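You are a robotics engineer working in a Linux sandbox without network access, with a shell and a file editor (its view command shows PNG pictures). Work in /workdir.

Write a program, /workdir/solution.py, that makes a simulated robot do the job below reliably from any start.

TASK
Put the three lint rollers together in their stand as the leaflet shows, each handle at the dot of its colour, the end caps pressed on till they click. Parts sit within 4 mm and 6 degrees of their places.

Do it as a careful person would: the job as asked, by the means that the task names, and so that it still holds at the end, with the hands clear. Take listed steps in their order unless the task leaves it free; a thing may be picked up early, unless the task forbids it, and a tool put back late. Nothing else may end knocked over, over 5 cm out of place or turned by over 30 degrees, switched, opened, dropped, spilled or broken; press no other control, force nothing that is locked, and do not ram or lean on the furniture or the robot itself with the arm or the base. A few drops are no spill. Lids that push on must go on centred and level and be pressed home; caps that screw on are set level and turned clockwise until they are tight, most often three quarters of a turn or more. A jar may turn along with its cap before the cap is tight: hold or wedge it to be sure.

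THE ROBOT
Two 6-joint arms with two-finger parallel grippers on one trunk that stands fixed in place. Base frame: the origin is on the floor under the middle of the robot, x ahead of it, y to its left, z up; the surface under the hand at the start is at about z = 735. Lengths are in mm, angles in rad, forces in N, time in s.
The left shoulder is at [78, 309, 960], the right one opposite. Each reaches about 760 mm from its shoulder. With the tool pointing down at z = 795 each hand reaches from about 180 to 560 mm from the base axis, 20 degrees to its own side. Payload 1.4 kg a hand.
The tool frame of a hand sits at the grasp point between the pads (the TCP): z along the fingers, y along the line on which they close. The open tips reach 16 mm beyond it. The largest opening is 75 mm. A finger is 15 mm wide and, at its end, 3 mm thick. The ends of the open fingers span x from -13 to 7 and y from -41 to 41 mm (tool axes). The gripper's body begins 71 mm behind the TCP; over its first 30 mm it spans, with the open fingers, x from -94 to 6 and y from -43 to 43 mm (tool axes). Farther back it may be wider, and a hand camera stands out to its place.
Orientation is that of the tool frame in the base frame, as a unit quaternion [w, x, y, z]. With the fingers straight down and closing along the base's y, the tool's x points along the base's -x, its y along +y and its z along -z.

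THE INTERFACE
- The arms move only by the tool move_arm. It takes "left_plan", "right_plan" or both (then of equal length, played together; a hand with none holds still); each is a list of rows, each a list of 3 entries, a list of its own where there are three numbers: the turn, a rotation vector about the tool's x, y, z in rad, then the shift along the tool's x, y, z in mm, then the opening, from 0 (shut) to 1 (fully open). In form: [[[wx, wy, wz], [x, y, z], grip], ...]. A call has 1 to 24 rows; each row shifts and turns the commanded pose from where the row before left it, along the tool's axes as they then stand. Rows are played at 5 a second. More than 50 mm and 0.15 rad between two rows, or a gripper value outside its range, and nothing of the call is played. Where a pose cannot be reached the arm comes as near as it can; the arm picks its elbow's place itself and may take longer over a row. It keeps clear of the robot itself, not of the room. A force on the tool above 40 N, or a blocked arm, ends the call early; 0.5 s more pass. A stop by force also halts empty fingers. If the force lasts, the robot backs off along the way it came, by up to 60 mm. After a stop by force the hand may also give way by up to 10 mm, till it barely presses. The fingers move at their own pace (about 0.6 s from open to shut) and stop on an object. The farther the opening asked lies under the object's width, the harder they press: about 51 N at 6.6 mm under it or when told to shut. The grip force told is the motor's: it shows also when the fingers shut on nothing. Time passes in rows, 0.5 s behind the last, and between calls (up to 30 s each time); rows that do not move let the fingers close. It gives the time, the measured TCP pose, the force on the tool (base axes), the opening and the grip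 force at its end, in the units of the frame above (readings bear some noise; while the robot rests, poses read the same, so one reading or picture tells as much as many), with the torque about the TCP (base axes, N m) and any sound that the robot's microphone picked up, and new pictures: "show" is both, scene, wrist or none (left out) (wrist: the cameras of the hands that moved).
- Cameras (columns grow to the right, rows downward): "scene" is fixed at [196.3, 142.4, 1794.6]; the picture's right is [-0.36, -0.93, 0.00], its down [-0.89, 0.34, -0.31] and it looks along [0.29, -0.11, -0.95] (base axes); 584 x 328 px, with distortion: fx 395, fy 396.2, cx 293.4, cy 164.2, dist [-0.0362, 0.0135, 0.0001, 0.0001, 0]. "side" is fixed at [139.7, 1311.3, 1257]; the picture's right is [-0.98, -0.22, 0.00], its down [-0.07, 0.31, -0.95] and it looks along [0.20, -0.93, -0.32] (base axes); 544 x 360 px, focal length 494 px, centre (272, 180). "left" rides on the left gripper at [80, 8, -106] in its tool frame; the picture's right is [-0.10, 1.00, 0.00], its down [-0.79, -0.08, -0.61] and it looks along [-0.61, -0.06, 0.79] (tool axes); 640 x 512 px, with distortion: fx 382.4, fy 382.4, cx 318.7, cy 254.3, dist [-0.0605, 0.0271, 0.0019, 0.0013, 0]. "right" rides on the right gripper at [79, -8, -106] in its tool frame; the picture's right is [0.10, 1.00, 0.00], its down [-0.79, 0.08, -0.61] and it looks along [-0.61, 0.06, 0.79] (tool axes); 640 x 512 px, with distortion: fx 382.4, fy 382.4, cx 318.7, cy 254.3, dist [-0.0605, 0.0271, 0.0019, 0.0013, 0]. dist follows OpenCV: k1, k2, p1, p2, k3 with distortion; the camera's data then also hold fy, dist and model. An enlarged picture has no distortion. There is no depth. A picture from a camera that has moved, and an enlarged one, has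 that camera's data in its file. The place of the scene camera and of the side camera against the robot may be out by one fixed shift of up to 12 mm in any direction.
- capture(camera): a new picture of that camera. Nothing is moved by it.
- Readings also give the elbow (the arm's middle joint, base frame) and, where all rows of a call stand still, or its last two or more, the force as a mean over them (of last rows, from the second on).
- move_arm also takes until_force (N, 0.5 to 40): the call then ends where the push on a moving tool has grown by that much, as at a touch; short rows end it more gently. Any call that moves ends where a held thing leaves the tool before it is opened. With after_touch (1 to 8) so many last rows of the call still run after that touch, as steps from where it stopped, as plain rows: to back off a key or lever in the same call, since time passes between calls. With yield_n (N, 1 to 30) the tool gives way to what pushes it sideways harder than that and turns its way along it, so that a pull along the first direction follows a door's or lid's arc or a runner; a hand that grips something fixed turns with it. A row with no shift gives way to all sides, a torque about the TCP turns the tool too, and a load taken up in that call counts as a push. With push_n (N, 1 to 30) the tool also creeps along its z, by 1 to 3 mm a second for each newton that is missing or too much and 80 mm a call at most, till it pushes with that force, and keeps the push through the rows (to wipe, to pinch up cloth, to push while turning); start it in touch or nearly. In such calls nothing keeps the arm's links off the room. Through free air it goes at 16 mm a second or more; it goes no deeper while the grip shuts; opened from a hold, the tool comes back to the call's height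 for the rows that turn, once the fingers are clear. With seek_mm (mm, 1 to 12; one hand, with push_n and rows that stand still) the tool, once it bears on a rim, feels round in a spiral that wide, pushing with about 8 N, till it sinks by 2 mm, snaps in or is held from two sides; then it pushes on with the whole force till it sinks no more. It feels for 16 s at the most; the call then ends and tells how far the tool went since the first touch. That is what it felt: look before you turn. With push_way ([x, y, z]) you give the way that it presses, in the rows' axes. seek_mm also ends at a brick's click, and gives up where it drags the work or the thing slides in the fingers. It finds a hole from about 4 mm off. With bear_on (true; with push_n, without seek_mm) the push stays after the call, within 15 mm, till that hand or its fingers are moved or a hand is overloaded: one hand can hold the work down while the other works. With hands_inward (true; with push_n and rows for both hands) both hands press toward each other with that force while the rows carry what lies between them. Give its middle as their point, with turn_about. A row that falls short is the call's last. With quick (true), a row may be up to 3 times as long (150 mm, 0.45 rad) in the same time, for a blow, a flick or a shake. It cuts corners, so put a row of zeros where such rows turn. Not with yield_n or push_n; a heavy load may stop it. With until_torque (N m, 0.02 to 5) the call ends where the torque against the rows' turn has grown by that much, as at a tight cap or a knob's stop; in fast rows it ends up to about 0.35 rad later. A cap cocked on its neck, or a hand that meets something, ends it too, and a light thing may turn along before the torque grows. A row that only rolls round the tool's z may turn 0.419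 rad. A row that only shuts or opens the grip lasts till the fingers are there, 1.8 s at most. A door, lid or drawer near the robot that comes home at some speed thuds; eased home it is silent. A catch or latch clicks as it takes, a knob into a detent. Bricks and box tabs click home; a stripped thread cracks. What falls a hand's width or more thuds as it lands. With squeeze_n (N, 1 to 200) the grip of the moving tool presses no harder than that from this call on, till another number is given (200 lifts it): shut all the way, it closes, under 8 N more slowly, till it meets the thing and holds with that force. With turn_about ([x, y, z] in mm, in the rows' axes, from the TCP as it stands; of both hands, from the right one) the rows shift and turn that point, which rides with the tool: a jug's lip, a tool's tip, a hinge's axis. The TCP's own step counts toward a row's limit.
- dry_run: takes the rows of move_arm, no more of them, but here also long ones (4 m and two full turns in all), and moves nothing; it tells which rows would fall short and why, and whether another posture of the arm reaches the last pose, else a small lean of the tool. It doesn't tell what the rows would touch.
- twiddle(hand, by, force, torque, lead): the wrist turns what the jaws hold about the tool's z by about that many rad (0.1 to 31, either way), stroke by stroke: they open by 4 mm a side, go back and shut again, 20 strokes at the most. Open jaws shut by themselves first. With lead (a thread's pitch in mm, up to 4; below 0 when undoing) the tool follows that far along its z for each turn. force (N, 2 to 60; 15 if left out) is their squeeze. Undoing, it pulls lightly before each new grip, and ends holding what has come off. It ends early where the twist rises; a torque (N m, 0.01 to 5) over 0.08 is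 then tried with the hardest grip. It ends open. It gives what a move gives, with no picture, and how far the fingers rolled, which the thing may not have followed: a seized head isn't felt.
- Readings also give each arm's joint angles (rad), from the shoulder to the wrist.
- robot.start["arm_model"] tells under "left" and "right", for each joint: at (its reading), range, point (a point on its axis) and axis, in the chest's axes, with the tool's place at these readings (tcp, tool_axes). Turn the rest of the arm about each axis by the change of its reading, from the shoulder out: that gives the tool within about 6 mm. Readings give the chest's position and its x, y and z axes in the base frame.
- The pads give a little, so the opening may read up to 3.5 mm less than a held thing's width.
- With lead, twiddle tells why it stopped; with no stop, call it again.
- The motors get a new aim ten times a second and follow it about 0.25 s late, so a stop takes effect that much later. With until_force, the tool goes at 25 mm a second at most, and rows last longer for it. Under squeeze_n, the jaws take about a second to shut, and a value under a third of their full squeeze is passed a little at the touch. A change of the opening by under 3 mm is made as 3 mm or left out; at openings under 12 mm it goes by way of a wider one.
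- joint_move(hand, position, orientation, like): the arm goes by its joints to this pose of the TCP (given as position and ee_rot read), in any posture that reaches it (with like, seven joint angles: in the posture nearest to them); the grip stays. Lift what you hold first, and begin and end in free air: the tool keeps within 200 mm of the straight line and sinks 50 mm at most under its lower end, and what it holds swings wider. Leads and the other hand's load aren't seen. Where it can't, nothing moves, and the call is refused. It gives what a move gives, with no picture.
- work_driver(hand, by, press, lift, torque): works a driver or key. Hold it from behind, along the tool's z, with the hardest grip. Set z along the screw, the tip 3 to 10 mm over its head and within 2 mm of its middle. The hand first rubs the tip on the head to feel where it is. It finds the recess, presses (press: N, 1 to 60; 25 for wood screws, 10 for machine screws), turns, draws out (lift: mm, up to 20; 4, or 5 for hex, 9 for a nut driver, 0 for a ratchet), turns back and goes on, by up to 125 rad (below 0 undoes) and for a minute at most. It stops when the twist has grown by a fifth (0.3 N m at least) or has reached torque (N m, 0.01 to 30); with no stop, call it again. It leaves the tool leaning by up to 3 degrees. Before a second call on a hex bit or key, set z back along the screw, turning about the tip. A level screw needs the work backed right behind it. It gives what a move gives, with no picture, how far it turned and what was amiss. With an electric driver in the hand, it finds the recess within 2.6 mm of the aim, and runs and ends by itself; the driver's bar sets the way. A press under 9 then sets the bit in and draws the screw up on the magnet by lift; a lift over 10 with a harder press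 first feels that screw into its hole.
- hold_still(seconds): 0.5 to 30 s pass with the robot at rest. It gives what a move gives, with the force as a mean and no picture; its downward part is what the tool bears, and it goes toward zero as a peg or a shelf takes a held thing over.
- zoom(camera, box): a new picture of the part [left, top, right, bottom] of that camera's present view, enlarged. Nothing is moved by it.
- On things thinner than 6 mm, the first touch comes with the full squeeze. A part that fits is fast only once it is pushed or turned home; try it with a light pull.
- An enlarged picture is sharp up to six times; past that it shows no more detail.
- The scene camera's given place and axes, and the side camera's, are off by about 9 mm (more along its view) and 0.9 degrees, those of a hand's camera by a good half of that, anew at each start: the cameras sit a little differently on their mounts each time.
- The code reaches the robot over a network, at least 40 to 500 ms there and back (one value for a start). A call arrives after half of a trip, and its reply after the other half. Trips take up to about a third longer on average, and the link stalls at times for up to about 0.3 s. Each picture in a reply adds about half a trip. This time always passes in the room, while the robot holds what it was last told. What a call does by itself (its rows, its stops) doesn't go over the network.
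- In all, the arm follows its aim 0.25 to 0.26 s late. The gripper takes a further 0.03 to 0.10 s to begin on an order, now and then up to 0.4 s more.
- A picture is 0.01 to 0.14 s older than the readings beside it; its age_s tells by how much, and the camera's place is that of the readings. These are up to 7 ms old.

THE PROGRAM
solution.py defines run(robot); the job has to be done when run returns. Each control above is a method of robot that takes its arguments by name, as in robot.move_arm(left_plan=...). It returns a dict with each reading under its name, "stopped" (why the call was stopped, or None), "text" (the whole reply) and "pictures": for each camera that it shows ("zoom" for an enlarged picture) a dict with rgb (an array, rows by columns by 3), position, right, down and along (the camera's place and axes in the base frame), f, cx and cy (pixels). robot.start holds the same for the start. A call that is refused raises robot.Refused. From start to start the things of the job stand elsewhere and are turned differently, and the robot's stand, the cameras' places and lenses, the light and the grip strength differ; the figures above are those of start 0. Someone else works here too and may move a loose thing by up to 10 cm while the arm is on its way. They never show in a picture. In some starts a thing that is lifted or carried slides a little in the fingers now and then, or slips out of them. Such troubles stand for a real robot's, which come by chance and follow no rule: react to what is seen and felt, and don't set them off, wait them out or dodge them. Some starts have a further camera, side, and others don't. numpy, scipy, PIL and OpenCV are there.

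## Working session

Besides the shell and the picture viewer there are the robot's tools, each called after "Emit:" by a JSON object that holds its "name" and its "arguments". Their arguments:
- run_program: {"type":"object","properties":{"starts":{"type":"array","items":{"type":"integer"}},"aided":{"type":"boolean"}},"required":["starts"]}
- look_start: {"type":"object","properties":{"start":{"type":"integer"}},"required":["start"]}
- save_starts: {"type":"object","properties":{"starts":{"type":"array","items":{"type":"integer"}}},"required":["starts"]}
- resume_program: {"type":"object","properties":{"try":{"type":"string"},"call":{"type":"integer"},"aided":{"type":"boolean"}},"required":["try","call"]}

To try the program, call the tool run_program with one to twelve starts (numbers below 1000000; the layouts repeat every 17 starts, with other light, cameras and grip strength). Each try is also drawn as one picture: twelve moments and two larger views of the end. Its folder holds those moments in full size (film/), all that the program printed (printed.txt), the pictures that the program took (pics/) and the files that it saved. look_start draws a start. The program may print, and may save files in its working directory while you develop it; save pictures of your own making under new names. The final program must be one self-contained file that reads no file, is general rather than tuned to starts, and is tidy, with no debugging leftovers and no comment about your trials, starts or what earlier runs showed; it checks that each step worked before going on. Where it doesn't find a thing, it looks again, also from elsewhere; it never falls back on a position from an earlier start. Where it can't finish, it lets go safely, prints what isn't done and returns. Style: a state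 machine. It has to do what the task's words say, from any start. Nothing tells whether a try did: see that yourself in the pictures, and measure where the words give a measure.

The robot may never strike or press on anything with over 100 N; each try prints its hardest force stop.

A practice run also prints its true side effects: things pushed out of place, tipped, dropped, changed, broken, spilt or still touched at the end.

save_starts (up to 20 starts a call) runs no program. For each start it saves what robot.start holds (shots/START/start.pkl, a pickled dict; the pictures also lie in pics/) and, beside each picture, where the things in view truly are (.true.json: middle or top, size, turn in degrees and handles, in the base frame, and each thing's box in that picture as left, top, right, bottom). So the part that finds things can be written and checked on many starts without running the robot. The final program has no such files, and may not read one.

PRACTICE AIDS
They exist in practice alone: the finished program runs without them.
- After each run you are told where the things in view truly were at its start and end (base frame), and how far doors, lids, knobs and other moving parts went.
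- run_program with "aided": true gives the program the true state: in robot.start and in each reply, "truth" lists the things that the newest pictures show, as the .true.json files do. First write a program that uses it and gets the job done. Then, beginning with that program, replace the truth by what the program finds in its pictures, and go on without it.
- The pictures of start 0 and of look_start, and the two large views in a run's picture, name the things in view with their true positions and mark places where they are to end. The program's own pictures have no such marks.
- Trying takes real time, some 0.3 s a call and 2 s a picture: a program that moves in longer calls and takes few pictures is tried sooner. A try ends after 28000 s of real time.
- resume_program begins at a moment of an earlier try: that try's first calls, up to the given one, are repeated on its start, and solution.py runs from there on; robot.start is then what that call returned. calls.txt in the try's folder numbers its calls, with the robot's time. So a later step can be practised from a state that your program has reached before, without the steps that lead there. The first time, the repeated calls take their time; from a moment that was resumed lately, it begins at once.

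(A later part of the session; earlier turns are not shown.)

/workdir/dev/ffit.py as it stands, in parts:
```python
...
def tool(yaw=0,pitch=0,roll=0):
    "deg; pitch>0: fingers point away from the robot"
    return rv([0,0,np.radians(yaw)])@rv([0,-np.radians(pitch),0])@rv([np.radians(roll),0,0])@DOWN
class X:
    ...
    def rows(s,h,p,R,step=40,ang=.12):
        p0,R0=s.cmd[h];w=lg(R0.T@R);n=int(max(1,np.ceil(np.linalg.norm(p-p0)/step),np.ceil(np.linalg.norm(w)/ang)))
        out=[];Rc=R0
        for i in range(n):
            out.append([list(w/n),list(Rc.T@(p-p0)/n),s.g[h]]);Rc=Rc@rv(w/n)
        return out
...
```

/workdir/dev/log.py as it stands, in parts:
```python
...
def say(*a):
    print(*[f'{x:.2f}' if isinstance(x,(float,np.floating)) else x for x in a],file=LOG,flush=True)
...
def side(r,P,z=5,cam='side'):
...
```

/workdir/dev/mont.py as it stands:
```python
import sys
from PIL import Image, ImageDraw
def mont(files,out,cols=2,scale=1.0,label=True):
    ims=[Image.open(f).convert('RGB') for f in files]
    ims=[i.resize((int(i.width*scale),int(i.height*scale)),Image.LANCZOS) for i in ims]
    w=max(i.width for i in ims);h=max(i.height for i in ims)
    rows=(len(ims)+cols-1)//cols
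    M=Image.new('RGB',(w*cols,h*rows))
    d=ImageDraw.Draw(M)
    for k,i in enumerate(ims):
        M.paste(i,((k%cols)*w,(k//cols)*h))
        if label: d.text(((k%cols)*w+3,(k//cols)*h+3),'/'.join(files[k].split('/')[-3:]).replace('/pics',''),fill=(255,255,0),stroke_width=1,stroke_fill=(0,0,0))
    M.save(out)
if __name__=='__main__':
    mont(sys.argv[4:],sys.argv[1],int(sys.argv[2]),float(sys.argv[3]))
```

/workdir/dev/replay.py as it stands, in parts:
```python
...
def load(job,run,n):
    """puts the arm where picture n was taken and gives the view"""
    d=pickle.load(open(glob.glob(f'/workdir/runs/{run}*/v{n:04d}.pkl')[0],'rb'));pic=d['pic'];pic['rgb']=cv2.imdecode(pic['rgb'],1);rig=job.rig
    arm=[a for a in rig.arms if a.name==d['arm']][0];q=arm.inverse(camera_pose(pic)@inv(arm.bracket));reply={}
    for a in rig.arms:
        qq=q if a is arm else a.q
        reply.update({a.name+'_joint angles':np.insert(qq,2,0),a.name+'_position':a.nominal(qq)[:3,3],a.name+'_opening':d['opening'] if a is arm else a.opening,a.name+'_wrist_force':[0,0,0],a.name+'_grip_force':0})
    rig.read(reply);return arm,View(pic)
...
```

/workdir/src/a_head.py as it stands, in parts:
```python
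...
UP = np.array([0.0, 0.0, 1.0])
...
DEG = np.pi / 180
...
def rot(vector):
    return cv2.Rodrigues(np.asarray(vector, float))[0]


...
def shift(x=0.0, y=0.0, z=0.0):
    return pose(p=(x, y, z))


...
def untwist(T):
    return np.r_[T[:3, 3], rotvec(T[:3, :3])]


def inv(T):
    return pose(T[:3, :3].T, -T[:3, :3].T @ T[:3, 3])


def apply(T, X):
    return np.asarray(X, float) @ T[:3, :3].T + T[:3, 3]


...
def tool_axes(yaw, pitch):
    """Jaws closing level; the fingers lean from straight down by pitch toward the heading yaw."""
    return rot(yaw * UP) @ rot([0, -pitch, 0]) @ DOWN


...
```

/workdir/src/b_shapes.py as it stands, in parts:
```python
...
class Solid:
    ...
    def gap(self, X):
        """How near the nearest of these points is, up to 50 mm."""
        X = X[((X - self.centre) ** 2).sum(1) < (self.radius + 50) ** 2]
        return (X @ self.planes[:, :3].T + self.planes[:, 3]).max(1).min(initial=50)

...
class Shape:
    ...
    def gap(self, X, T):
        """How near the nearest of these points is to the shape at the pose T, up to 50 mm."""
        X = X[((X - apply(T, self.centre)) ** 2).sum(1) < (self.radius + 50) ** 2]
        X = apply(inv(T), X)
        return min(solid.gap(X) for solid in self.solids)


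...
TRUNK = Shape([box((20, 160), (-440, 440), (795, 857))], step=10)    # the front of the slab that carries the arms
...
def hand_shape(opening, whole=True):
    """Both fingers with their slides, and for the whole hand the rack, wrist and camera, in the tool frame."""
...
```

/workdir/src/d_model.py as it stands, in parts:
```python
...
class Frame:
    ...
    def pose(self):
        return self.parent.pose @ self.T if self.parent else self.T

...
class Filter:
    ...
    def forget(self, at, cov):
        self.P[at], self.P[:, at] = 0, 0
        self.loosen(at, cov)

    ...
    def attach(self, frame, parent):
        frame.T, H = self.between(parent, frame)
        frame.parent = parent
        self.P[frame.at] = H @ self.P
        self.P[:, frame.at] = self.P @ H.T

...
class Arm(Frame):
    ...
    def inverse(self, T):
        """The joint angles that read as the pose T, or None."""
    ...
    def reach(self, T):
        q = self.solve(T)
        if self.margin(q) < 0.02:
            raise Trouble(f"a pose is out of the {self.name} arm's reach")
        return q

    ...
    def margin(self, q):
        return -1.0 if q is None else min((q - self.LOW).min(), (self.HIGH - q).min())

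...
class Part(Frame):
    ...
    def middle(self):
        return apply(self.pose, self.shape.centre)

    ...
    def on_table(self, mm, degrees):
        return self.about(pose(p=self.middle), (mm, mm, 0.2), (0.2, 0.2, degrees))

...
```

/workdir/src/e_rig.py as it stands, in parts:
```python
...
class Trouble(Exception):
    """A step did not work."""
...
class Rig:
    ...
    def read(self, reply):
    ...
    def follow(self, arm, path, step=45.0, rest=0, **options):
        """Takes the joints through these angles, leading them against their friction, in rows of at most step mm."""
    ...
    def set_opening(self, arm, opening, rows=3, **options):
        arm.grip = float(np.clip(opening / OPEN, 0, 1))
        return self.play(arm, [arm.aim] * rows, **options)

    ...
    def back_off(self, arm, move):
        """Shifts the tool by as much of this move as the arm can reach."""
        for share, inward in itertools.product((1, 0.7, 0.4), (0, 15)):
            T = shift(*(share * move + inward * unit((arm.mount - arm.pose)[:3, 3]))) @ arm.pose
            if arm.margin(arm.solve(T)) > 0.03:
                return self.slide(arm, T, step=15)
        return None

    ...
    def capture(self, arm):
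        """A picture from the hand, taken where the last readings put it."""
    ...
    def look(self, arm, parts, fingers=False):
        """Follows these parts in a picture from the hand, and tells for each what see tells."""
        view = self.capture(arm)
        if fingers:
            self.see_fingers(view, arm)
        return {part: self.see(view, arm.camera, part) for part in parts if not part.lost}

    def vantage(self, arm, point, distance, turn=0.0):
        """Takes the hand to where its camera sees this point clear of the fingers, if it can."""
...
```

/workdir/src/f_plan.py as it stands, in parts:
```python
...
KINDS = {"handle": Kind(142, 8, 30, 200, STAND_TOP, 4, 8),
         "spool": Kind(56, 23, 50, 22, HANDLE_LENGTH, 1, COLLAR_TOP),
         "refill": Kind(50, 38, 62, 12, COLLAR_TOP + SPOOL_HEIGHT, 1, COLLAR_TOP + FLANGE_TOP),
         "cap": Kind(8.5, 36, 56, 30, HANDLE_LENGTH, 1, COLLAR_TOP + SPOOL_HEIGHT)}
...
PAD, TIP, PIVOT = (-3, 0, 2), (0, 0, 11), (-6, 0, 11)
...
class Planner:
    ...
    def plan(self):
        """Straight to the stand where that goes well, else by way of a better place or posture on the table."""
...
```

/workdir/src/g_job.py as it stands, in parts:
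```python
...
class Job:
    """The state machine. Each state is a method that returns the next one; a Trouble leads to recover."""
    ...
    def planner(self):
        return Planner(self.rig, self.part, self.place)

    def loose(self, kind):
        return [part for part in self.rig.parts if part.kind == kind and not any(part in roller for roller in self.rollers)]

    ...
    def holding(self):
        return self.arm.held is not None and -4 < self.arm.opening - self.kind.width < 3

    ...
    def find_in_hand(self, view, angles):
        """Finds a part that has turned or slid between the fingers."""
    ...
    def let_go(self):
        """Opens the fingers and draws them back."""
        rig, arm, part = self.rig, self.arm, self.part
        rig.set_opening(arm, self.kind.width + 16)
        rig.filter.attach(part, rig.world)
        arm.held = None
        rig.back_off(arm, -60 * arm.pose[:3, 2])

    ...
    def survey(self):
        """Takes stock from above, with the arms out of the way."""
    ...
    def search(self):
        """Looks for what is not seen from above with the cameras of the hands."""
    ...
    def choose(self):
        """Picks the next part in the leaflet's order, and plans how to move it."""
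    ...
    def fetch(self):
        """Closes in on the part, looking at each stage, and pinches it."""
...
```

```bash
cd /workdir; for d in runs/00[5-9]* runs/01[0-4]*; do f=$d/dev.txt; [ -f $f ] || f=$d/printed.txt; n=$(grep -c -E "shut|arc " $f); [ $n -gt 0 ] && { echo $d; grep -E "=====|shut|arc |pinch|gap" $f | tr -s ' ' | cut -c1-150 | head -16; }; done; cat dev/x4.py
```

```text
runs/007_start0
===== red roller handle 150 1
#18 t31.1 shut tcp [570.38 413.47 762.2 ] open 35.60 grip 3.40 F [-1.6 0.6 12.6]
#19 t31.1 shut tcp [570.4 413.49 762. ] open 35.60 grip 3.40 F [-1.6 0.6 12.6]
#20 t34.2 arc 15 tcp [565.27 409.95 791.83] open 0.00 grip 10.70 F [1. 1.9 0.1]
#22 t37.3 arc 30 tcp [549.1 409.04 822.6 ] open 0.00 grip 11.40 F [ 2.3 0.4 -0.6]
#24 t40.8 arc 45 tcp [530.99 414.76 857.24] open 0.00 grip 11.10 F [ 2.6 0.6 -0.3]
#26 t43.8 arc 60 tcp [500.88 415.73 881.44] open 0.00 grip 11.00 F [2.7 0.1 0.3]
#28 t46.9 arc 75 tcp [466.16 414.32 896.55] open 0.00 grip 10.60 F [1.4 1.2 0.2]
runs/008_start0
===== red roller handle 150 1
#19 t28.0 shut tcp [577.61 413.43 760.63] open 7.60 grip 3.80 F [-1.4 0.1 7.7]
#24 t31.1 arc 20 tcp [564.94 416.92 804.44] open 7.60 grip 3.70 F [ 3.1 0.2 -0.2]
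#27 t34.9 arc 45 tcp [536.01 418.08 861.91] open 7.60 grip 3.90 F [ 2.6 1. -0.6]
#30 t38.7 arc 70 tcp [480.63 416.53 897.61] open 7.60 grip 3.40 F [ 1.2 1.6 -0.3]
#33 t42.5 arc 90 tcp [428.86 416.78 928.61] open 7.60 grip 3.90 F [1.8 0.3 0.5]
===== yellow roller handle 115 1
#51 t74.8 shut tcp [538.7 471.09 754.71] open 7.80 grip 1.90 F [1. 0.3 2.3]
#56 t77.6 arc 20 tcp [531.2 472.29 787.73] open 7.80 grip 1.90 F [ 2.7 1.3 -1.3]
#59 t81.3 arc 45 tcp [503.07 471.09 832.12] open 7.80 grip 1.80 F [ 2.1 0.2 -0.2]
#62 t85.0 arc 70 tcp [461.13 468.28 859.68] open 7.80 grip 1.00 F [2.5 1.1 0.4]
#65 t88.4 arc 90 tcp [421.52 464.1 888.43] open 7.80 grip 2.10 F [ 2.1 -0.1 0. ]
===== blue roller handle 150 4
#83 t120.5 shut tcp [550.26 340.61 751.6 ] open 6.90 grip 36.60 F [1.2 0.1 1.4]
#88 t123.4 arc 20 tcp [543.13 338.57 800.03] open 6.90 grip 37.00 F [ 2.6 0.2 -2.1]
#91 t127.1 arc 45 tcp [510.29 333.08 858.27] open 6.90 grip 36.90 F [ 2.4 1. -0.6]
def main(robot):
    r=Rig(Spy(robot));a=r.arms[0];rng=np.random.default_rng(1);D={}
    q0=a.inverse(pose(tool_axes(.3,35*DEG),(470,430,930)));r.jump(a,q0)
    way=np.array([1,1,1,-1,1,1.]);db=np.array([.3,.5,.7,.25,.3,.3])*DEG
    def cmd(qs,rest=1):
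        r.play(a,[a.nominal(q) for q in qs]+[a.nominal(qs[-1])]*rest);return a.q.copy()
    def ramp(q,run,n): return [q-run*way*.5,q-run*way,q-run*way,q-run*way]+[q-run*way*(1-k/n) for k in range(1,n+1)]
    S={'.5x2':lambda q:ramp(q,2*db+.5*DEG,2),'.5x6':lambda q:ramp(q,2*db+.5*DEG,6),'1.5x1':lambda q:ramp(q,2*db+1.5*DEG,1),'1.5x3':lambda q:ramp(q,2*db+1.5*DEG,3),'1.5x10':lambda q:ramp(q,2*db+1.5*DEG,10),
       'dither':lambda q:[q+way*db*k*(-1)**i for i,k in enumerate(np.linspace(2.4,0,20))],
       'dither2':lambda q:[q+way*db*k*(-1)**i for i,k in enumerate(np.linspace(2,0,11)) for _ in(0,1)]}
    for name,f in S.items():
        L=[]
        for i in range(7):
            q=q0+rng.uniform(-.5,.5,6)*DEG;L.append((cmd(f(q))-q)/DEG)
        L=np.array(L);say(name,'mean',L.mean(0),'sd',L.std(0))
    cmd(ramp(q0,2*db+1.5*DEG,3))
    for k in list(range(1,11))+list(range(9,-12,-1)):
        q=q0+way*k*.15*DEG;say(k,(cmd([q],0)-q0)*way/DEG,a.force)
    for k in range(3): r.read(r.robot.hold_still(seconds=2));say('wait',(a.q-q0)*way/DEG)
```

```bash
cd /workdir; ls runs/030_start14/job00*; grep -E "^#[0-9]+ t\S+ [A-Z]|plan" runs/030_start14/dev.txt | head -8 | cut -c1-150
cat > dev/x9.py <<'EOF'
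TRIALS=[(170,1),(170,2),(167,1),(170,6),(160,1),(172,3),(170,10),(167,3)]
def experiment(job):
    global PIVOT
    r=job.rig;job.choose();a=job.arm;part=job.part
    for h,sq in TRIALS:
        try:
            KINDS['handle']=KINDS['handle']._replace(height=h);PIVOT=(max(-6,h-170+1),0,11)
            job.plan=job.planner().plan();job.plan=job.plan._replace(rest=None)
            def pinch():
                for _ in range(4):
                    r.set_opening(a,0,rows=8,squeeze_n=sq)
                    f=[a.squeeze]+[r.read(r.robot.hold_still(seconds=.5))[a.name+'_grip_force'] for _ in range(3)]
                    say('PINCH',h,sq,a.opening,f)
                    if np.mean(f)<20: break
                    r.set_opening(a,20)
            job.pinch_lightly=pinch
            job.fetch();home=part.pose;tool=a.pose;job.look()
            say('RES before tip',np.round(apply(part.T,(0,0,170)),1),'a%.0f'%np.degrees(np.arctan2(-part.T[0,2],-part.T[2,2])))
            butt=apply(home,(0,0,5))-4*UP;rod=home[:3,2];across=np.cross(rod,UP);pivot=apply(tool,PIVOT)
            def way(angle,lift=0):
                raised=shift(*(butt-5*angle*DEG*rod+lift*UP))@pose(rot(across*angle*DEG))@shift(*-butt)
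                return a.reach(pose(tool[:3,:3],apply(raised,pivot))@inv(shift(*PIVOT)))
            r.follow(a,[way(k) for k in range(8,57,8)]+[way(56,25)],step=12,rest=2)
            if not job.holding(): say('RES SLIPPED');raise Trouble('slip')
            job.find_in_hand(r.capture(a),range(-100,1,10));side(r,part.middle,3)
            ang=np.degrees(np.arcsin(part.pose[2,2]))
            say('RES after tip',np.round(apply(part.T,(0,0,170)),1),'a%.0f'%np.degrees(np.arctan2(-part.T[0,2],-part.T[2,2])),'elev %.0f'%ang,'g',a.squeeze)
            top=max(ang,20);r.follow(a,[way(top,15)]+[way(k) for k in np.linspace(top,0,8)],step=12)
            job.let_go();part.T=home;r.filter.forget(part.at,part.on_table(10,6));r.vantage(a,part.middle,280);r.look(a,[part])
        except Trouble as t:
            say('RES trouble',t);r.set_opening(a,30)
            if a.held: r.filter.attach(part,r.world);a.held=None
            r.back_off(a,50*UP);part.lost=True;job.survey();job.choose();part=job.part
EOF
rm -f tmp/zoom; cat dev/build.py
```

```text
runs/030_start14/job0000_survey.pkl
runs/030_start14/job0019_choose.pkl
runs/030_start14/job0027_choose.pkl
runs/030_start14/job0055_bring.pkl
runs/030_start14/job0061_insert.pkl
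runs/030_start14/job0070_seat.pkl
runs/030_start14/job0073_check.pkl
runs/030_start14/job0076_choose.pkl
runs/030_start14/job0091_recover.pkl
runs/030_start14/job0092_survey.pkl
#0 t0 SURVEY l [ 261.   89. 1004.] p1 o 74.90 g 0.10 F [-0.4 -0.3 -0.5] 
#19 t8.3 CHOOSE l [ 181.  561. 1005.] p15 o 74.90 g 0.00 F [0.7 1.3 0.2] 
   plan handle1 [376. 275. 744.] 35.23 left pitch 8 yaw 0  cpu 0.08
#19 t8.3 CALIBRATE handle1 l [ 181.  561. 1005.] p15 o 74.90 g 0.00 F [0.7 1.3 0.2] 
#27 t36.8 CHOOSE handle1 l [292. 143. 951.] p19 o 74.90 g 0.00 F [ 0.3 -1.1  0.5] 
   plan handle1 [376. 280. 744.] 35.30 left pitch 8 yaw -1  cpu 0.07
#27 t36.8 FETCH handle1 l [292. 143. 951.] p19 o 74.90 g 0.00 F [ 0.3 -1.1  0.5] 
#52 t74.3 RAISE_HANDLE handle1 l [432. 280. 754.] p7 o 7.70 g 1.50 F [ 0.6  0.  -0.9] | in hand [-1.9  0.  10.2] a97 tilt 90.1
import sys,glob,os
os.chdir('/workdir')
s=''.join(open(f).read() for f in sorted(glob.glob('src/*.py')))
for f in sys.argv[1:]: s+='\n\n'+open(f).read()
compile(s,'solution.py','exec')
open('solution.py','w').write(s);print(len(s.splitlines()),'lines')
```

```bash
cd /workdir; echo /workdir/runs/030_start14/job0027_choose.pkl > tmp/resume; python3 dev/build.py dev/log.py dev/x9.py
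```

```text
1870 lines
```

Emit:
{"name": "resume_program", "arguments": {"try": "030_start14", "call": 27}}

```text
start 14: the program ran to its end; ended at 159 s after 96 calls; force stops 0; side effects: none; picture: runs/031_start14/film.png
truly, at the start (base frame, mm): roller stand middle [393.0, 132.0, 758.0], turned -91.0 degrees; red roller handle middle [372.0, 357.0, 744.0], turned -95.0 degrees; roller spool middle [290.0, 193.0, 774.0], turned 3.0 degrees; sticky refill middle [393.0, -124.0, 772.0], turned 51.0 degrees; yellow roller handle middle [334.0, 421.0, 744.0], turned -89.0 degrees; roller spool middle [207.0, 309.0, 774.0], turned -8.0 degrees; sticky refill middle [288.0, 111.0, 772.0], turned 99.0 degrees; blue roller handle middle [373.0, 283.0, 744.0], turned -90.0 degrees; roller spool middle [227.0, 118.0, 774.0], turned 8.0 degrees; sticky refill middle [521.0, -160.0, 772.0], turned 142.0 degrees; roller end cap middle [329.0, -50.0, 741.0], turned 74.0 degrees; roller end cap middle [186.0, -10.0, 741.0], turned 91.0 degrees; roller end cap middle [318.0, -228.0, 741.0], turned 154.0 degrees; conditioner bottle middle [430.0, -290.0, 774.0], turned -96.0 degrees; pot lid middle [350.0, -300.0, 740.0], turned -90.0 degrees; pot lid middle [275.0, -300.0, 740.0], turned -90.0 degrees
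truly, at the end (base frame, mm): roller stand middle [393.0, 132.0, 758.0], turned -91.0 degrees; red roller handle middle [372.0, 357.0, 744.0], turned -95.0 degrees; roller spool middle [290.0, 193.0, 774.0], turned 3.0 degrees; sticky refill middle [393.0, -124.0, 772.0], turned 51.0 degrees; yellow roller handle middle [334.0, 421.0, 744.0], turned -89.0 degrees; roller spool middle [207.0, 309.0, 774.0], turned -8.0 degrees; sticky refill middle [288.0, 111.0, 772.0], turned 99.0 degrees; blue roller handle middle [368.0, 280.0, 744.0], turned -90.0 degrees; roller spool middle [227.0, 118.0, 774.0], turned 8.0 degrees; sticky refill middle [521.0, -160.0, 772.0], turned 142.0 degrees; roller end cap middle [329.0, -50.0, 741.0], turned 74.0 degrees; roller end cap middle [186.0, -10.0, 741.0], turned 91.0 degrees; roller end cap middle [318.0, -228.0, 741.0], turned 154.0 degrees; toothbrush handle middle [260.0, -660.0, 770.0], turned -90.0 degrees; night cream pot middle [255.0, -513.0, 750.0], turned -90.0 degrees; lip balm middle [255.0, -730.0, 766.0], turned -90.0 degrees
```

```bash
cd /workdir; grep -E "RES|PINCH|Error|File|END" runs/031_start14/dev.txt | cut -c1-170; ls runs/031_start14 | grep "^s0"
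```

```text
PINCH 170 1 23.30 [0.5, 0.8, 0.7, 0.7]
RES trouble the fingers did not close on the handle
snap failed AttributeError("Can't get local object 'experiment.<locals>.pinch'")
snap failed AttributeError("Can't get local object 'experiment.<locals>.pinch'")
PINCH 170 2 24.50 [1.7, 1.4, 1.3, 1.8]
RES trouble the fingers did not close on the handle
snap failed AttributeError("Can't get local object 'experiment.<locals>.pinch'")
snap failed AttributeError("Can't get local object 'experiment.<locals>.pinch'")
PINCH 167 1 7.70 [2.4, 2.1, 2.3, 2.7]
RES before tip [-2.5 -0.1 12.2] a110
RES after tip [-0.5  0.   5.9] a51 elev 60 g 2.90
  File "solution.py", line 1819, in run
  File "solution.py", line 1854, in experiment
  File "solution.py", line 1763, in g
  File "solution.py", line 1425, in fetch
ValueError: matmul: Input operand 1 does not have enough dimensions (has 0, gufunc core with signature (n?,k),(k,m?)->(n?,m?) requires 1)
END real 79.06
s0116.jpg
```

```bash
cd /workdir; tail -22 runs/031_start14/dev.txt | head -14 | cut -c1-170; python3 dev/mont.py tmp/m.jpg 2 1 runs/031_start14/s0116.jpg runs/031_start14/v0115.jpg
```

```text
     v113 handle1 True [62 0.98 u0.90 s1] [ 1.7 -2.9 -0.7 -1.  -0.6 -0. ]
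RES before tip [-2.5 -0.1 12.2] a110
RES after tip [-0.5  0.   5.9] a51 elev 60 g 2.90
     v123 handle1 True [168 0.98 u0.94 s1] [ 0.5  0.  -6.3  0.4 -0.1 -0. ]
   plan handle1 [372. 274. 744.] -inf None   cpu 0.09
#123 t158.8 FETCH handle1 l [315. 269. 897.] p21 o 23.50 g 0.00 F [0.9 0.3 0.7] 
Traceback (most recent call last):
  File "solution.py", line 1819, in run
    if 'experiment' in globals(): experiment(JOB)
                                  ~~~~~~~~~~^^^^^
  File "solution.py", line 1854, in experiment
    job.fetch();home=part.pose;tool=a.pose;job.look()
    ~~~~~~~~~^^
  File "solution.py", line 1763, in g
```

View /workdir/tmp/m.jpg

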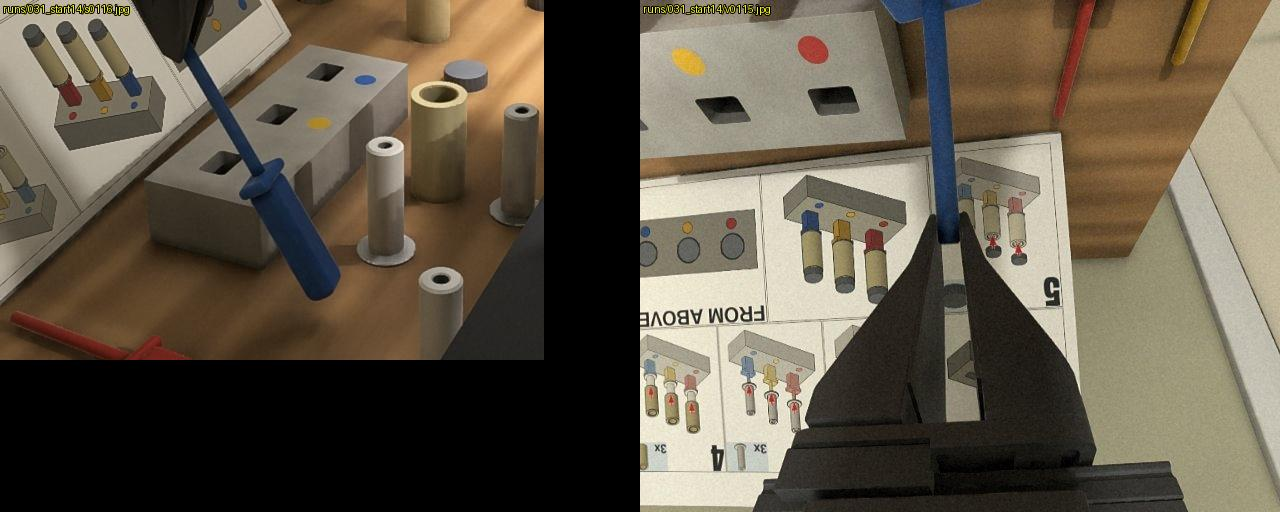

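```bash
cd /workdir; python3 - <<'EOF'
s=open('dev/x9.py').read()
s=s.replace("TRIALS=[(170,1),(170,2),(167,1),(170,6),(160,1),(172,3),(170,10),(167,3)]","TRIALS=[(170,(4,7)),(167,(4,7)),(167,(2.5,4)),(170,(2.5,4)),(163,(2.5,4)),(167,(1,1.6)),(172,(4,7)),(167,(1.6,2.5)),(163,(1.6,2.5))]\ndef pinch():\n    job=JOB;r=job.rig;a=job.arm;lo,hi=CUR['w'];log=[]\n    for _ in range(12):\n        r.set_opening(a,14,squeeze_n=200);r.set_opening(a,a.light_gap,rows=5)\n        f=[a.squeeze]+[r.read(r.robot.hold_still(seconds=.5))[a.name+'_grip_force'] for _ in range(2)];F=np.mean(f);log.append((round(a.light_gap,2),a.opening,f))\n        if lo<=F<=hi: break\n        a.light_gap+=.15 if F>hi else -.15\n    say('PINCH',KINDS['handle'].height,log)\n")
i=s.index("            def pinch():");j=s.index("            job.fetch()")
s=s[:i]+"            CUR['w']=sq\n"+s[j:]
s=s.replace("r=job.rig;job.choose();a=job.arm;part=job.part","r=job.rig;Job.pinch_lightly=lambda s:pinch();job.part=part=max(job.loose('handle'),key=lambda p:p.middle[1]);job.socket=1;a=job.arm")
s=s.replace("job.survey();job.choose();part=job.part","job.survey()")
open('dev/x9.py','w').write(s)
EOF
python3 dev/build.py dev/log.py dev/x9.py
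```

```text
1872 lines
```

Emit:
{"name": "resume_program", "arguments": {"try": "030_start14", "call": 27}}

```text
start 14: the program ran to its end; ended at 593 s after 411 calls; force stops 0; side effects: none; picture: runs/032_start14/film.png
truly, at the start (base frame, mm): roller stand middle [393.0, 132.0, 758.0], turned -91.0 degrees; red roller handle middle [372.0, 357.0, 744.0], turned -95.0 degrees; roller spool middle [290.0, 193.0, 774.0], turned 3.0 degrees; sticky refill middle [393.0, -124.0, 772.0], turned 51.0 degrees; yellow roller handle middle [334.0, 421.0, 744.0], turned -89.0 degrees; roller spool middle [207.0, 309.0, 774.0], turned -8.0 degrees; sticky refill middle [288.0, 111.0, 772.0], turned 99.0 degrees; blue roller handle middle [373.0, 283.0, 744.0], turned -90.0 degrees; roller spool middle [227.0, 118.0, 774.0], turned 8.0 degrees; sticky refill middle [521.0, -160.0, 772.0], turned 142.0 degrees; roller end cap middle [329.0, -50.0, 741.0], turned 74.0 degrees; roller end cap middle [186.0, -10.0, 741.0], turned 91.0 degrees; roller end cap middle [318.0, -228.0, 741.0], turned 154.0 degrees; conditioner bottle middle [430.0, -290.0, 774.0], turned -96.0 degrees; pot lid middle [350.0, -300.0, 740.0], turned -90.0 degrees; pot lid middle [275.0, -300.0, 740.0], turned -90.0 degrees
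truly, at the end (base frame, mm): roller stand middle [393.0, 132.0, 758.0], turned -91.0 degrees; red roller handle middle [372.0, 357.0, 744.0], turned -95.0 degrees; roller spool middle [290.0, 193.0, 774.0], turned 3.0 degrees; sticky refill middle [393.0, -124.0, 772.0], turned 51.0 degrees; yellow roller handle middle [287.0, 448.0, 744.0], turned -89.0 degrees; roller spool middle [207.0, 309.0, 774.0], turned -8.0 degrees; sticky refill middle [288.0, 111.0, 772.0], turned 99.0 degrees; blue roller handle middle [373.0, 283.0, 744.0], turned -90.0 degrees; roller spool middle [227.0, 118.0, 774.0], turned 8.0 degrees; sticky refill middle [521.0, -160.0, 772.0], turned 142.0 degrees; roller end cap middle [329.0, -50.0, 741.0], turned 74.0 degrees; roller end cap middle [186.0, -10.0, 741.0], turned 91.0 degrees; roller end cap middle [318.0, -228.0, 741.0], turned 154.0 degrees; toothbrush handle middle [260.0, -660.0, 770.0], turned -90.0 degrees; night cream pot middle [255.0, -513.0, 750.0], turned -90.0 degrees; lip balm middle [255.0, -730.0, 766.0], turned -90.0 degrees
```

```bash
cd /workdir; grep -E "RES|PINCH|Error|File|END" runs/032_start14/dev.txt | cut -c1-330
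```

```text
PINCH 170 [(7.7, 8.2, [0.5, 0.9, 0.1]), (7.55, 8.2, [0.0, 0.1, 0.1]), (7.4, 8.4, [0.2, 0.1, 0.1]), (7.25, 7.2, [4.2, 3.9, 3.8]), (7.1, 7.2, [5.6, 4.4, 4.2])]
RES before tip [ 0.3 -0.3 12. ] a84
RES after tip [7.3 0.4 5.6] a28 elev 55 g 5.40
PINCH 167 [(7.1, 7.4, [3.5, 3.3, 4.2]), (6.95, 7.4, [39.9, 4.1, 4.4]), (7.1, 7.4, [4.5, 3.3, 3.3]), (6.95, 7.4, [39.0, 4.4, 4.2]), (7.1, 7.4, [3.6, 3.5, 2.9]), (6.95, 8.2, [0.1, 0.0, 0.0]), (6.8, 7.4, [38.6, 3.9, 4.5]), (6.95, 7.4, [0.0, 4.4, 4.1]), (6.8, 6.7, [40.1, 38.9, 38.8]), (6.95, 6.7, [37.5, 38.6, 39.2]), (7.1, 7.4, [4.2
RES before tip [-3.8  0.1 11.2] a90
RES after tip [-4.8 -0.4 11.7] a63 elev 27 g 4.50
PINCH 167 [(7.1, 7.4, [3.7, 3.3, 3.6])]
RES before tip [-2.2  0.  10. ] a91
RES after tip [-0.9 -0.2  8.2] a44 elev 47 g 3.70
PINCH 170 [(7.1, 7.4, [3.2, 2.7, 2.9])]
RES before tip [-0.4 -0.1 12.1] a82
RES SLIPPED
RES trouble slip
PINCH 163 [(7.1, 6.7, [0.1, 38.1, 38.2]), (7.25, 7.7, [3.9, 3.8, 4.0])]
RES before tip [-8.5  0.2  9.4] a90
RES after tip [-14.1  -1.2  16. ] a84 elev 7 g 3.30
PINCH 167 [(7.25, 7.7, [2.3, 2.4, 2.3]), (7.4, 7.7, [2.1, 2.5, 2.7]), (7.55, 7.7, [1.8, 1.9, 1.1]), (7.7, 7.7, [1.7, 1.6, 2.0]), (7.85, 7.7, [1.6, 1.3, 1.1])]
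RES before tip [-4.4  0.1 10.7] a89
RES after tip [ 4.5  0.1 -0.5] a15 elev 74 g 1.90
PINCH 172 [(7.85, 7.7, [1.5, 1.6, 1.3]), (7.7, 7.7, [1.5, 1.4, 1.2]), (7.55, 7.7, [1.3, 1.9, 1.3]), (7.4, 7.7, [2.2, 2.0, 1.7]), (7.25, 7.7, [1.9, 1.9, 2.2]), (7.1, 7.4, [2.0, 2.7, 2.2]), (6.95, 11.5, [0.6, 0.1, 0.0]), (6.8, 7.2, [0.1, 4.4, 4.5]), (6.65, 7.4, [18.5, 0.0, 4.0]), (6.8, 8.6, [40.1, 1.9, 0.0]), (6.95, 7.4, [39.5, 2.
RES before tip [ 3.5  0.1 11.4] a90
RES after tip [ 4.8 -0.2  9.5] a19 elev 71 g 3.60
PINCH 167 [(6.95, 11.5, [39.5, 0.0, 0.1]), (7.1, 7.9, [0.0, 0.1, 0.1]), (6.95, 7.2, [6.5, 7.0, 6.9]), (7.1, 7.4, [4.9, 4.7, 4.9]), (7.25, 7.4, [4.1, 3.8, 3.8]), (7.4, 7.4, [3.4, 3.2, 3.4]), (7.55, 7.7, [3.0, 2.9, 3.2]), (7.7, 7.7, [2.4, 1.9, 2.0])]
RES before tip [-4.7  0.  10.4] a89
RES after tip [0.8 0.2 1.9] a38 elev 52 g 2.00
PINCH 163 [(7.7, 7.7, [2.0, 1.9, 1.7])]
RES before tip [-6.1  0.1 11.6] a98
RES after tip [-1.5  0.1  3.5] a42 elev 58 g 1.80
END real 326.04
```

```bash
cd /workdir; cat > dev/x10.py <<'EOF'
def experiment(job):
    r=job.rig;a=job.arm;first=True
    for pitch,yaw,az in ((0,0,0),(20,0,0),(40,0,0),(-20,0,0),(20,40,0),(20,0,-50),(0,90,0)):
        for z in (760,820,880,940,1000):
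            d=rot(az*DEG*UP)[:,0];rs=np.arange(400,165,-10);poses=[pose(tool_axes((yaw+az)*DEG,pitch*DEG),(60+x*d[0],300+x*d[1],z)) for x in rs];rows=[];prev=a.aim
            for T in poses:
                s=untwist(inv(prev)@T);prev=T;rows.append([s[3:].tolist(),s[:3].tolist(),1.0])
            try: t=r.robot.r.dry_run(left_plan=rows)['text']
            except r.robot.Refused as e: t='REF '+str(e)
            if first: say('TEXT',t);first=False
            m=[a.margin(a.inverse(T)) for T in poses]
            pickle.dump((pitch,yaw,az,z,rs,poses,t,m),open(f'dry_{pitch}_{yaw}_{az}_{z}.pkl','wb'))
EOF
python3 dev/build.py dev/log.py dev/x10.py
```

```text
1849 lines
```

Emit:
{"name": "resume_program", "arguments": {"try": "030_start14", "call": 27}}

```text
start 14: the program ran to its end; ended at 41 s after 35 calls; force stops 0; side effects: none; picture: runs/033_start14/film.png
truly, at the start (base frame, mm): roller stand middle [393.0, 132.0, 758.0], turned -91.0 degrees; red roller handle middle [372.0, 357.0, 744.0], turned -95.0 degrees; roller spool middle [290.0, 193.0, 774.0], turned 3.0 degrees; sticky refill middle [393.0, -124.0, 772.0], turned 51.0 degrees; yellow roller handle middle [334.0, 421.0, 744.0], turned -89.0 degrees; roller spool middle [207.0, 309.0, 774.0], turned -8.0 degrees; sticky refill middle [288.0, 111.0, 772.0], turned 99.0 degrees; blue roller handle middle [373.0, 283.0, 744.0], turned -90.0 degrees; roller spool middle [227.0, 118.0, 774.0], turned 8.0 degrees; sticky refill middle [521.0, -160.0, 772.0], turned 142.0 degrees; roller end cap middle [329.0, -50.0, 741.0], turned 74.0 degrees; roller end cap middle [186.0, -10.0, 741.0], turned 91.0 degrees; roller end cap middle [318.0, -228.0, 741.0], turned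 154.0 degrees; conditioner bottle middle [430.0, -290.0, 774.0], turned -96.0 degrees; pot lid middle [350.0, -300.0, 740.0], turned -90.0 degrees; pot lid middle [275.0, -300.0, 740.0], turned -90.0 degrees
truly, at the end (base frame, mm): roller stand middle [393.0, 132.0, 758.0], turned -91.0 degrees; red roller handle middle [372.0, 357.0, 744.0], turned -95.0 degrees; roller spool middle [290.0, 193.0, 774.0], turned 3.0 degrees; sticky refill middle [393.0, -124.0, 772.0], turned 51.0 degrees; yellow roller handle middle [334.0, 421.0, 744.0], turned -89.0 degrees; roller spool middle [207.0, 309.0, 774.0], turned -8.0 degrees; sticky refill middle [288.0, 111.0, 772.0], turned 99.0 degrees; blue roller handle middle [373.0, 283.0, 744.0], turned -90.0 degrees; roller spool middle [227.0, 118.0, 774.0], turned 8.0 degrees; sticky refill middle [521.0, -160.0, 772.0], turned 142.0 degrees; roller end cap middle [329.0, -50.0, 741.0], turned 74.0 degrees; roller end cap middle [318.0, -228.0, 741.0], turned 154.0 degrees; toothbrush handle middle [260.0, -660.0, 770.0], turned -90.0 degrees; night cream pot middle [255.0, -513.0, 750.0], turned -90.0 degrees; lip balm middle [255.0, -730.0, 766.0], turned -90.0 degrees; bottle cap middle [275.0, -435.0, 747.0], turned -90.0 degrees
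```

```bash
cd /workdir; cut -c1-900 runs/033_start14/dev.txt; python3 -c "
import pickle
print(pickle.load(open('runs/033_start14/dry_20_0_0_880.pkl','rb'))[6][:900])"
```

```text
TEXT every row is in reach
END real 3.34
left hand would fall short: row 21, 22, 23, 24 (row 21: the arm would meet the robot's body; short by 6.0 mm and 0.0 rad; no clear posture reaches the last pose from here; it does with the tool turned by [-0.489, 0.0, -0.175] rad about the base axes)
```

```bash
cd /workdir; cat > tmp/t.py <<'EOF'
exec(''.join(open(f).read() for f in sorted(__import__('glob').glob('/workdir/src/*.py'))))
import pickle,glob
col=np.array([(60,300,z) for z in np.arange(857,1001,10)],float)
for f in sorted(glob.glob('runs/033_start14/dry_*.pkl')):
    p,y,az,z,rs,poses,t,m=pickle.load(open(f,'rb'))
    mm=re.search(r'short: row ([\d, ]+) \(row \d+: ([^;]*)',t)
    rows=[int(k) for k in mm[1].split(',')] if mm else []
    ok=[k for k in range(len(rs)) if k+1 not in rows and m[k]>0]
    k=ok[-1] if ok else 0
    H=hand_shape(75);X=apply(inv(poses[k]),col)
    g=min((X@s.planes[:,:3].T+s.planes[:,3]).max(1).min() for s in H.solids)
    print(p,y,az,z,'last ok r',rs[k],'m%.2f'%m[k],'col %.0f'%g,'slab %.0f'%H.gap(TRUNK.cloud,poses[k]),mm[2][:22] if mm else '')
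EOF
python3 tmp/t.py
```

```text
-20 0 0 1000 last ok r 400 m-1.00 col 264 slab 50 joint 4 at its end (1 
-20 0 0 760 last ok r 170 m0.79 col 89 slab 31 
-20 0 0 820 last ok r 170 m0.63 col 84 slab 50 joint 4 at its end (1 
-20 0 0 880 last ok r 170 m0.38 col 84 slab 50 joint 4 at its end (1 
-20 0 0 940 last ok r 170 m0.14 col 103 slab 50 joint 4 at its end (1 
0 0 0 1000 last ok r 170 m0.11 col 101 slab 50 joint 4 at its end (1 
0 0 0 760 last ok r 170 m0.46 col 66 slab 1 
0 0 0 820 last ok r 170 m0.54 col 66 slab 50 
0 0 0 880 last ok r 170 m0.62 col 66 slab 50 
0 0 0 940 last ok r 170 m0.35 col 66 slab 50 
0 90 0 1000 last ok r 170 m0.07 col 116 slab 50 
0 90 0 760 last ok r 170 m0.30 col 74 slab 6 
0 90 0 820 last ok r 170 m0.40 col 74 slab 9 
0 90 0 880 last ok r 170 m0.57 col 74 slab 30 
0 90 0 940 last ok r 170 m0.31 col 92 slab 50 
20 0 -50 1000 last ok r 170 m0.33 col 57 slab 50 
20 0 -50 760 last ok r 300 m0.65 col 124 slab -8 the arm would meet the
20 0 -50 820 last ok r 250 m0.53 col 84 slab 0 the arm would meet the
20 0 -50 880 last ok r 210 m0.55 col 53 slab 5 the arm would meet the
20 0 -50 940 last ok r 180 m0.58 col 46 slab 50 the arm would meet the
20 0 0 1000 last ok r 170 m0.33 col 57 slab 50 
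20 0 0 760 last ok r 240 m0.40 col 78 slab -1 the arm would meet the
20 0 0 820 last ok r 180 m0.29 col 30 slab 17 the arm would meet the
20 0 0 880 last ok r 210 m0.55 col 53 slab 50 the arm would meet the
20 0 0 940 last ok r 180 m0.58 col 46 slab 50 the arm would meet the
20 40 0 1000 last ok r 170 m0.26 col 83 slab 50 
20 40 0 760 last ok r 220 m0.36 col 91 slab -1 the arm would meet the
20 40 0 820 last ok r 170 m0.29 col 59 slab 12 
20 40 0 880 last ok r 170 m0.48 col 76 slab 33 
20 40 0 940 last ok r 170 m0.48 col 83 slab 50 
40 0 0 1000 last ok r 170 m0.54 col 28 slab 50 
40 0 0 760 last ok r 260 m0.14 col 66 slab -2 the arm would meet the
40 0 0 820 last ok r 260 m0.22 col 71 slab -1 the arm would meet the
40 0 0 880 last ok r 220 m0.28 col 41 slab 24 the arm would meet the
40 0 0 940 last ok r 230 m0.52 col 48 slab 50 the arm would meet the
```

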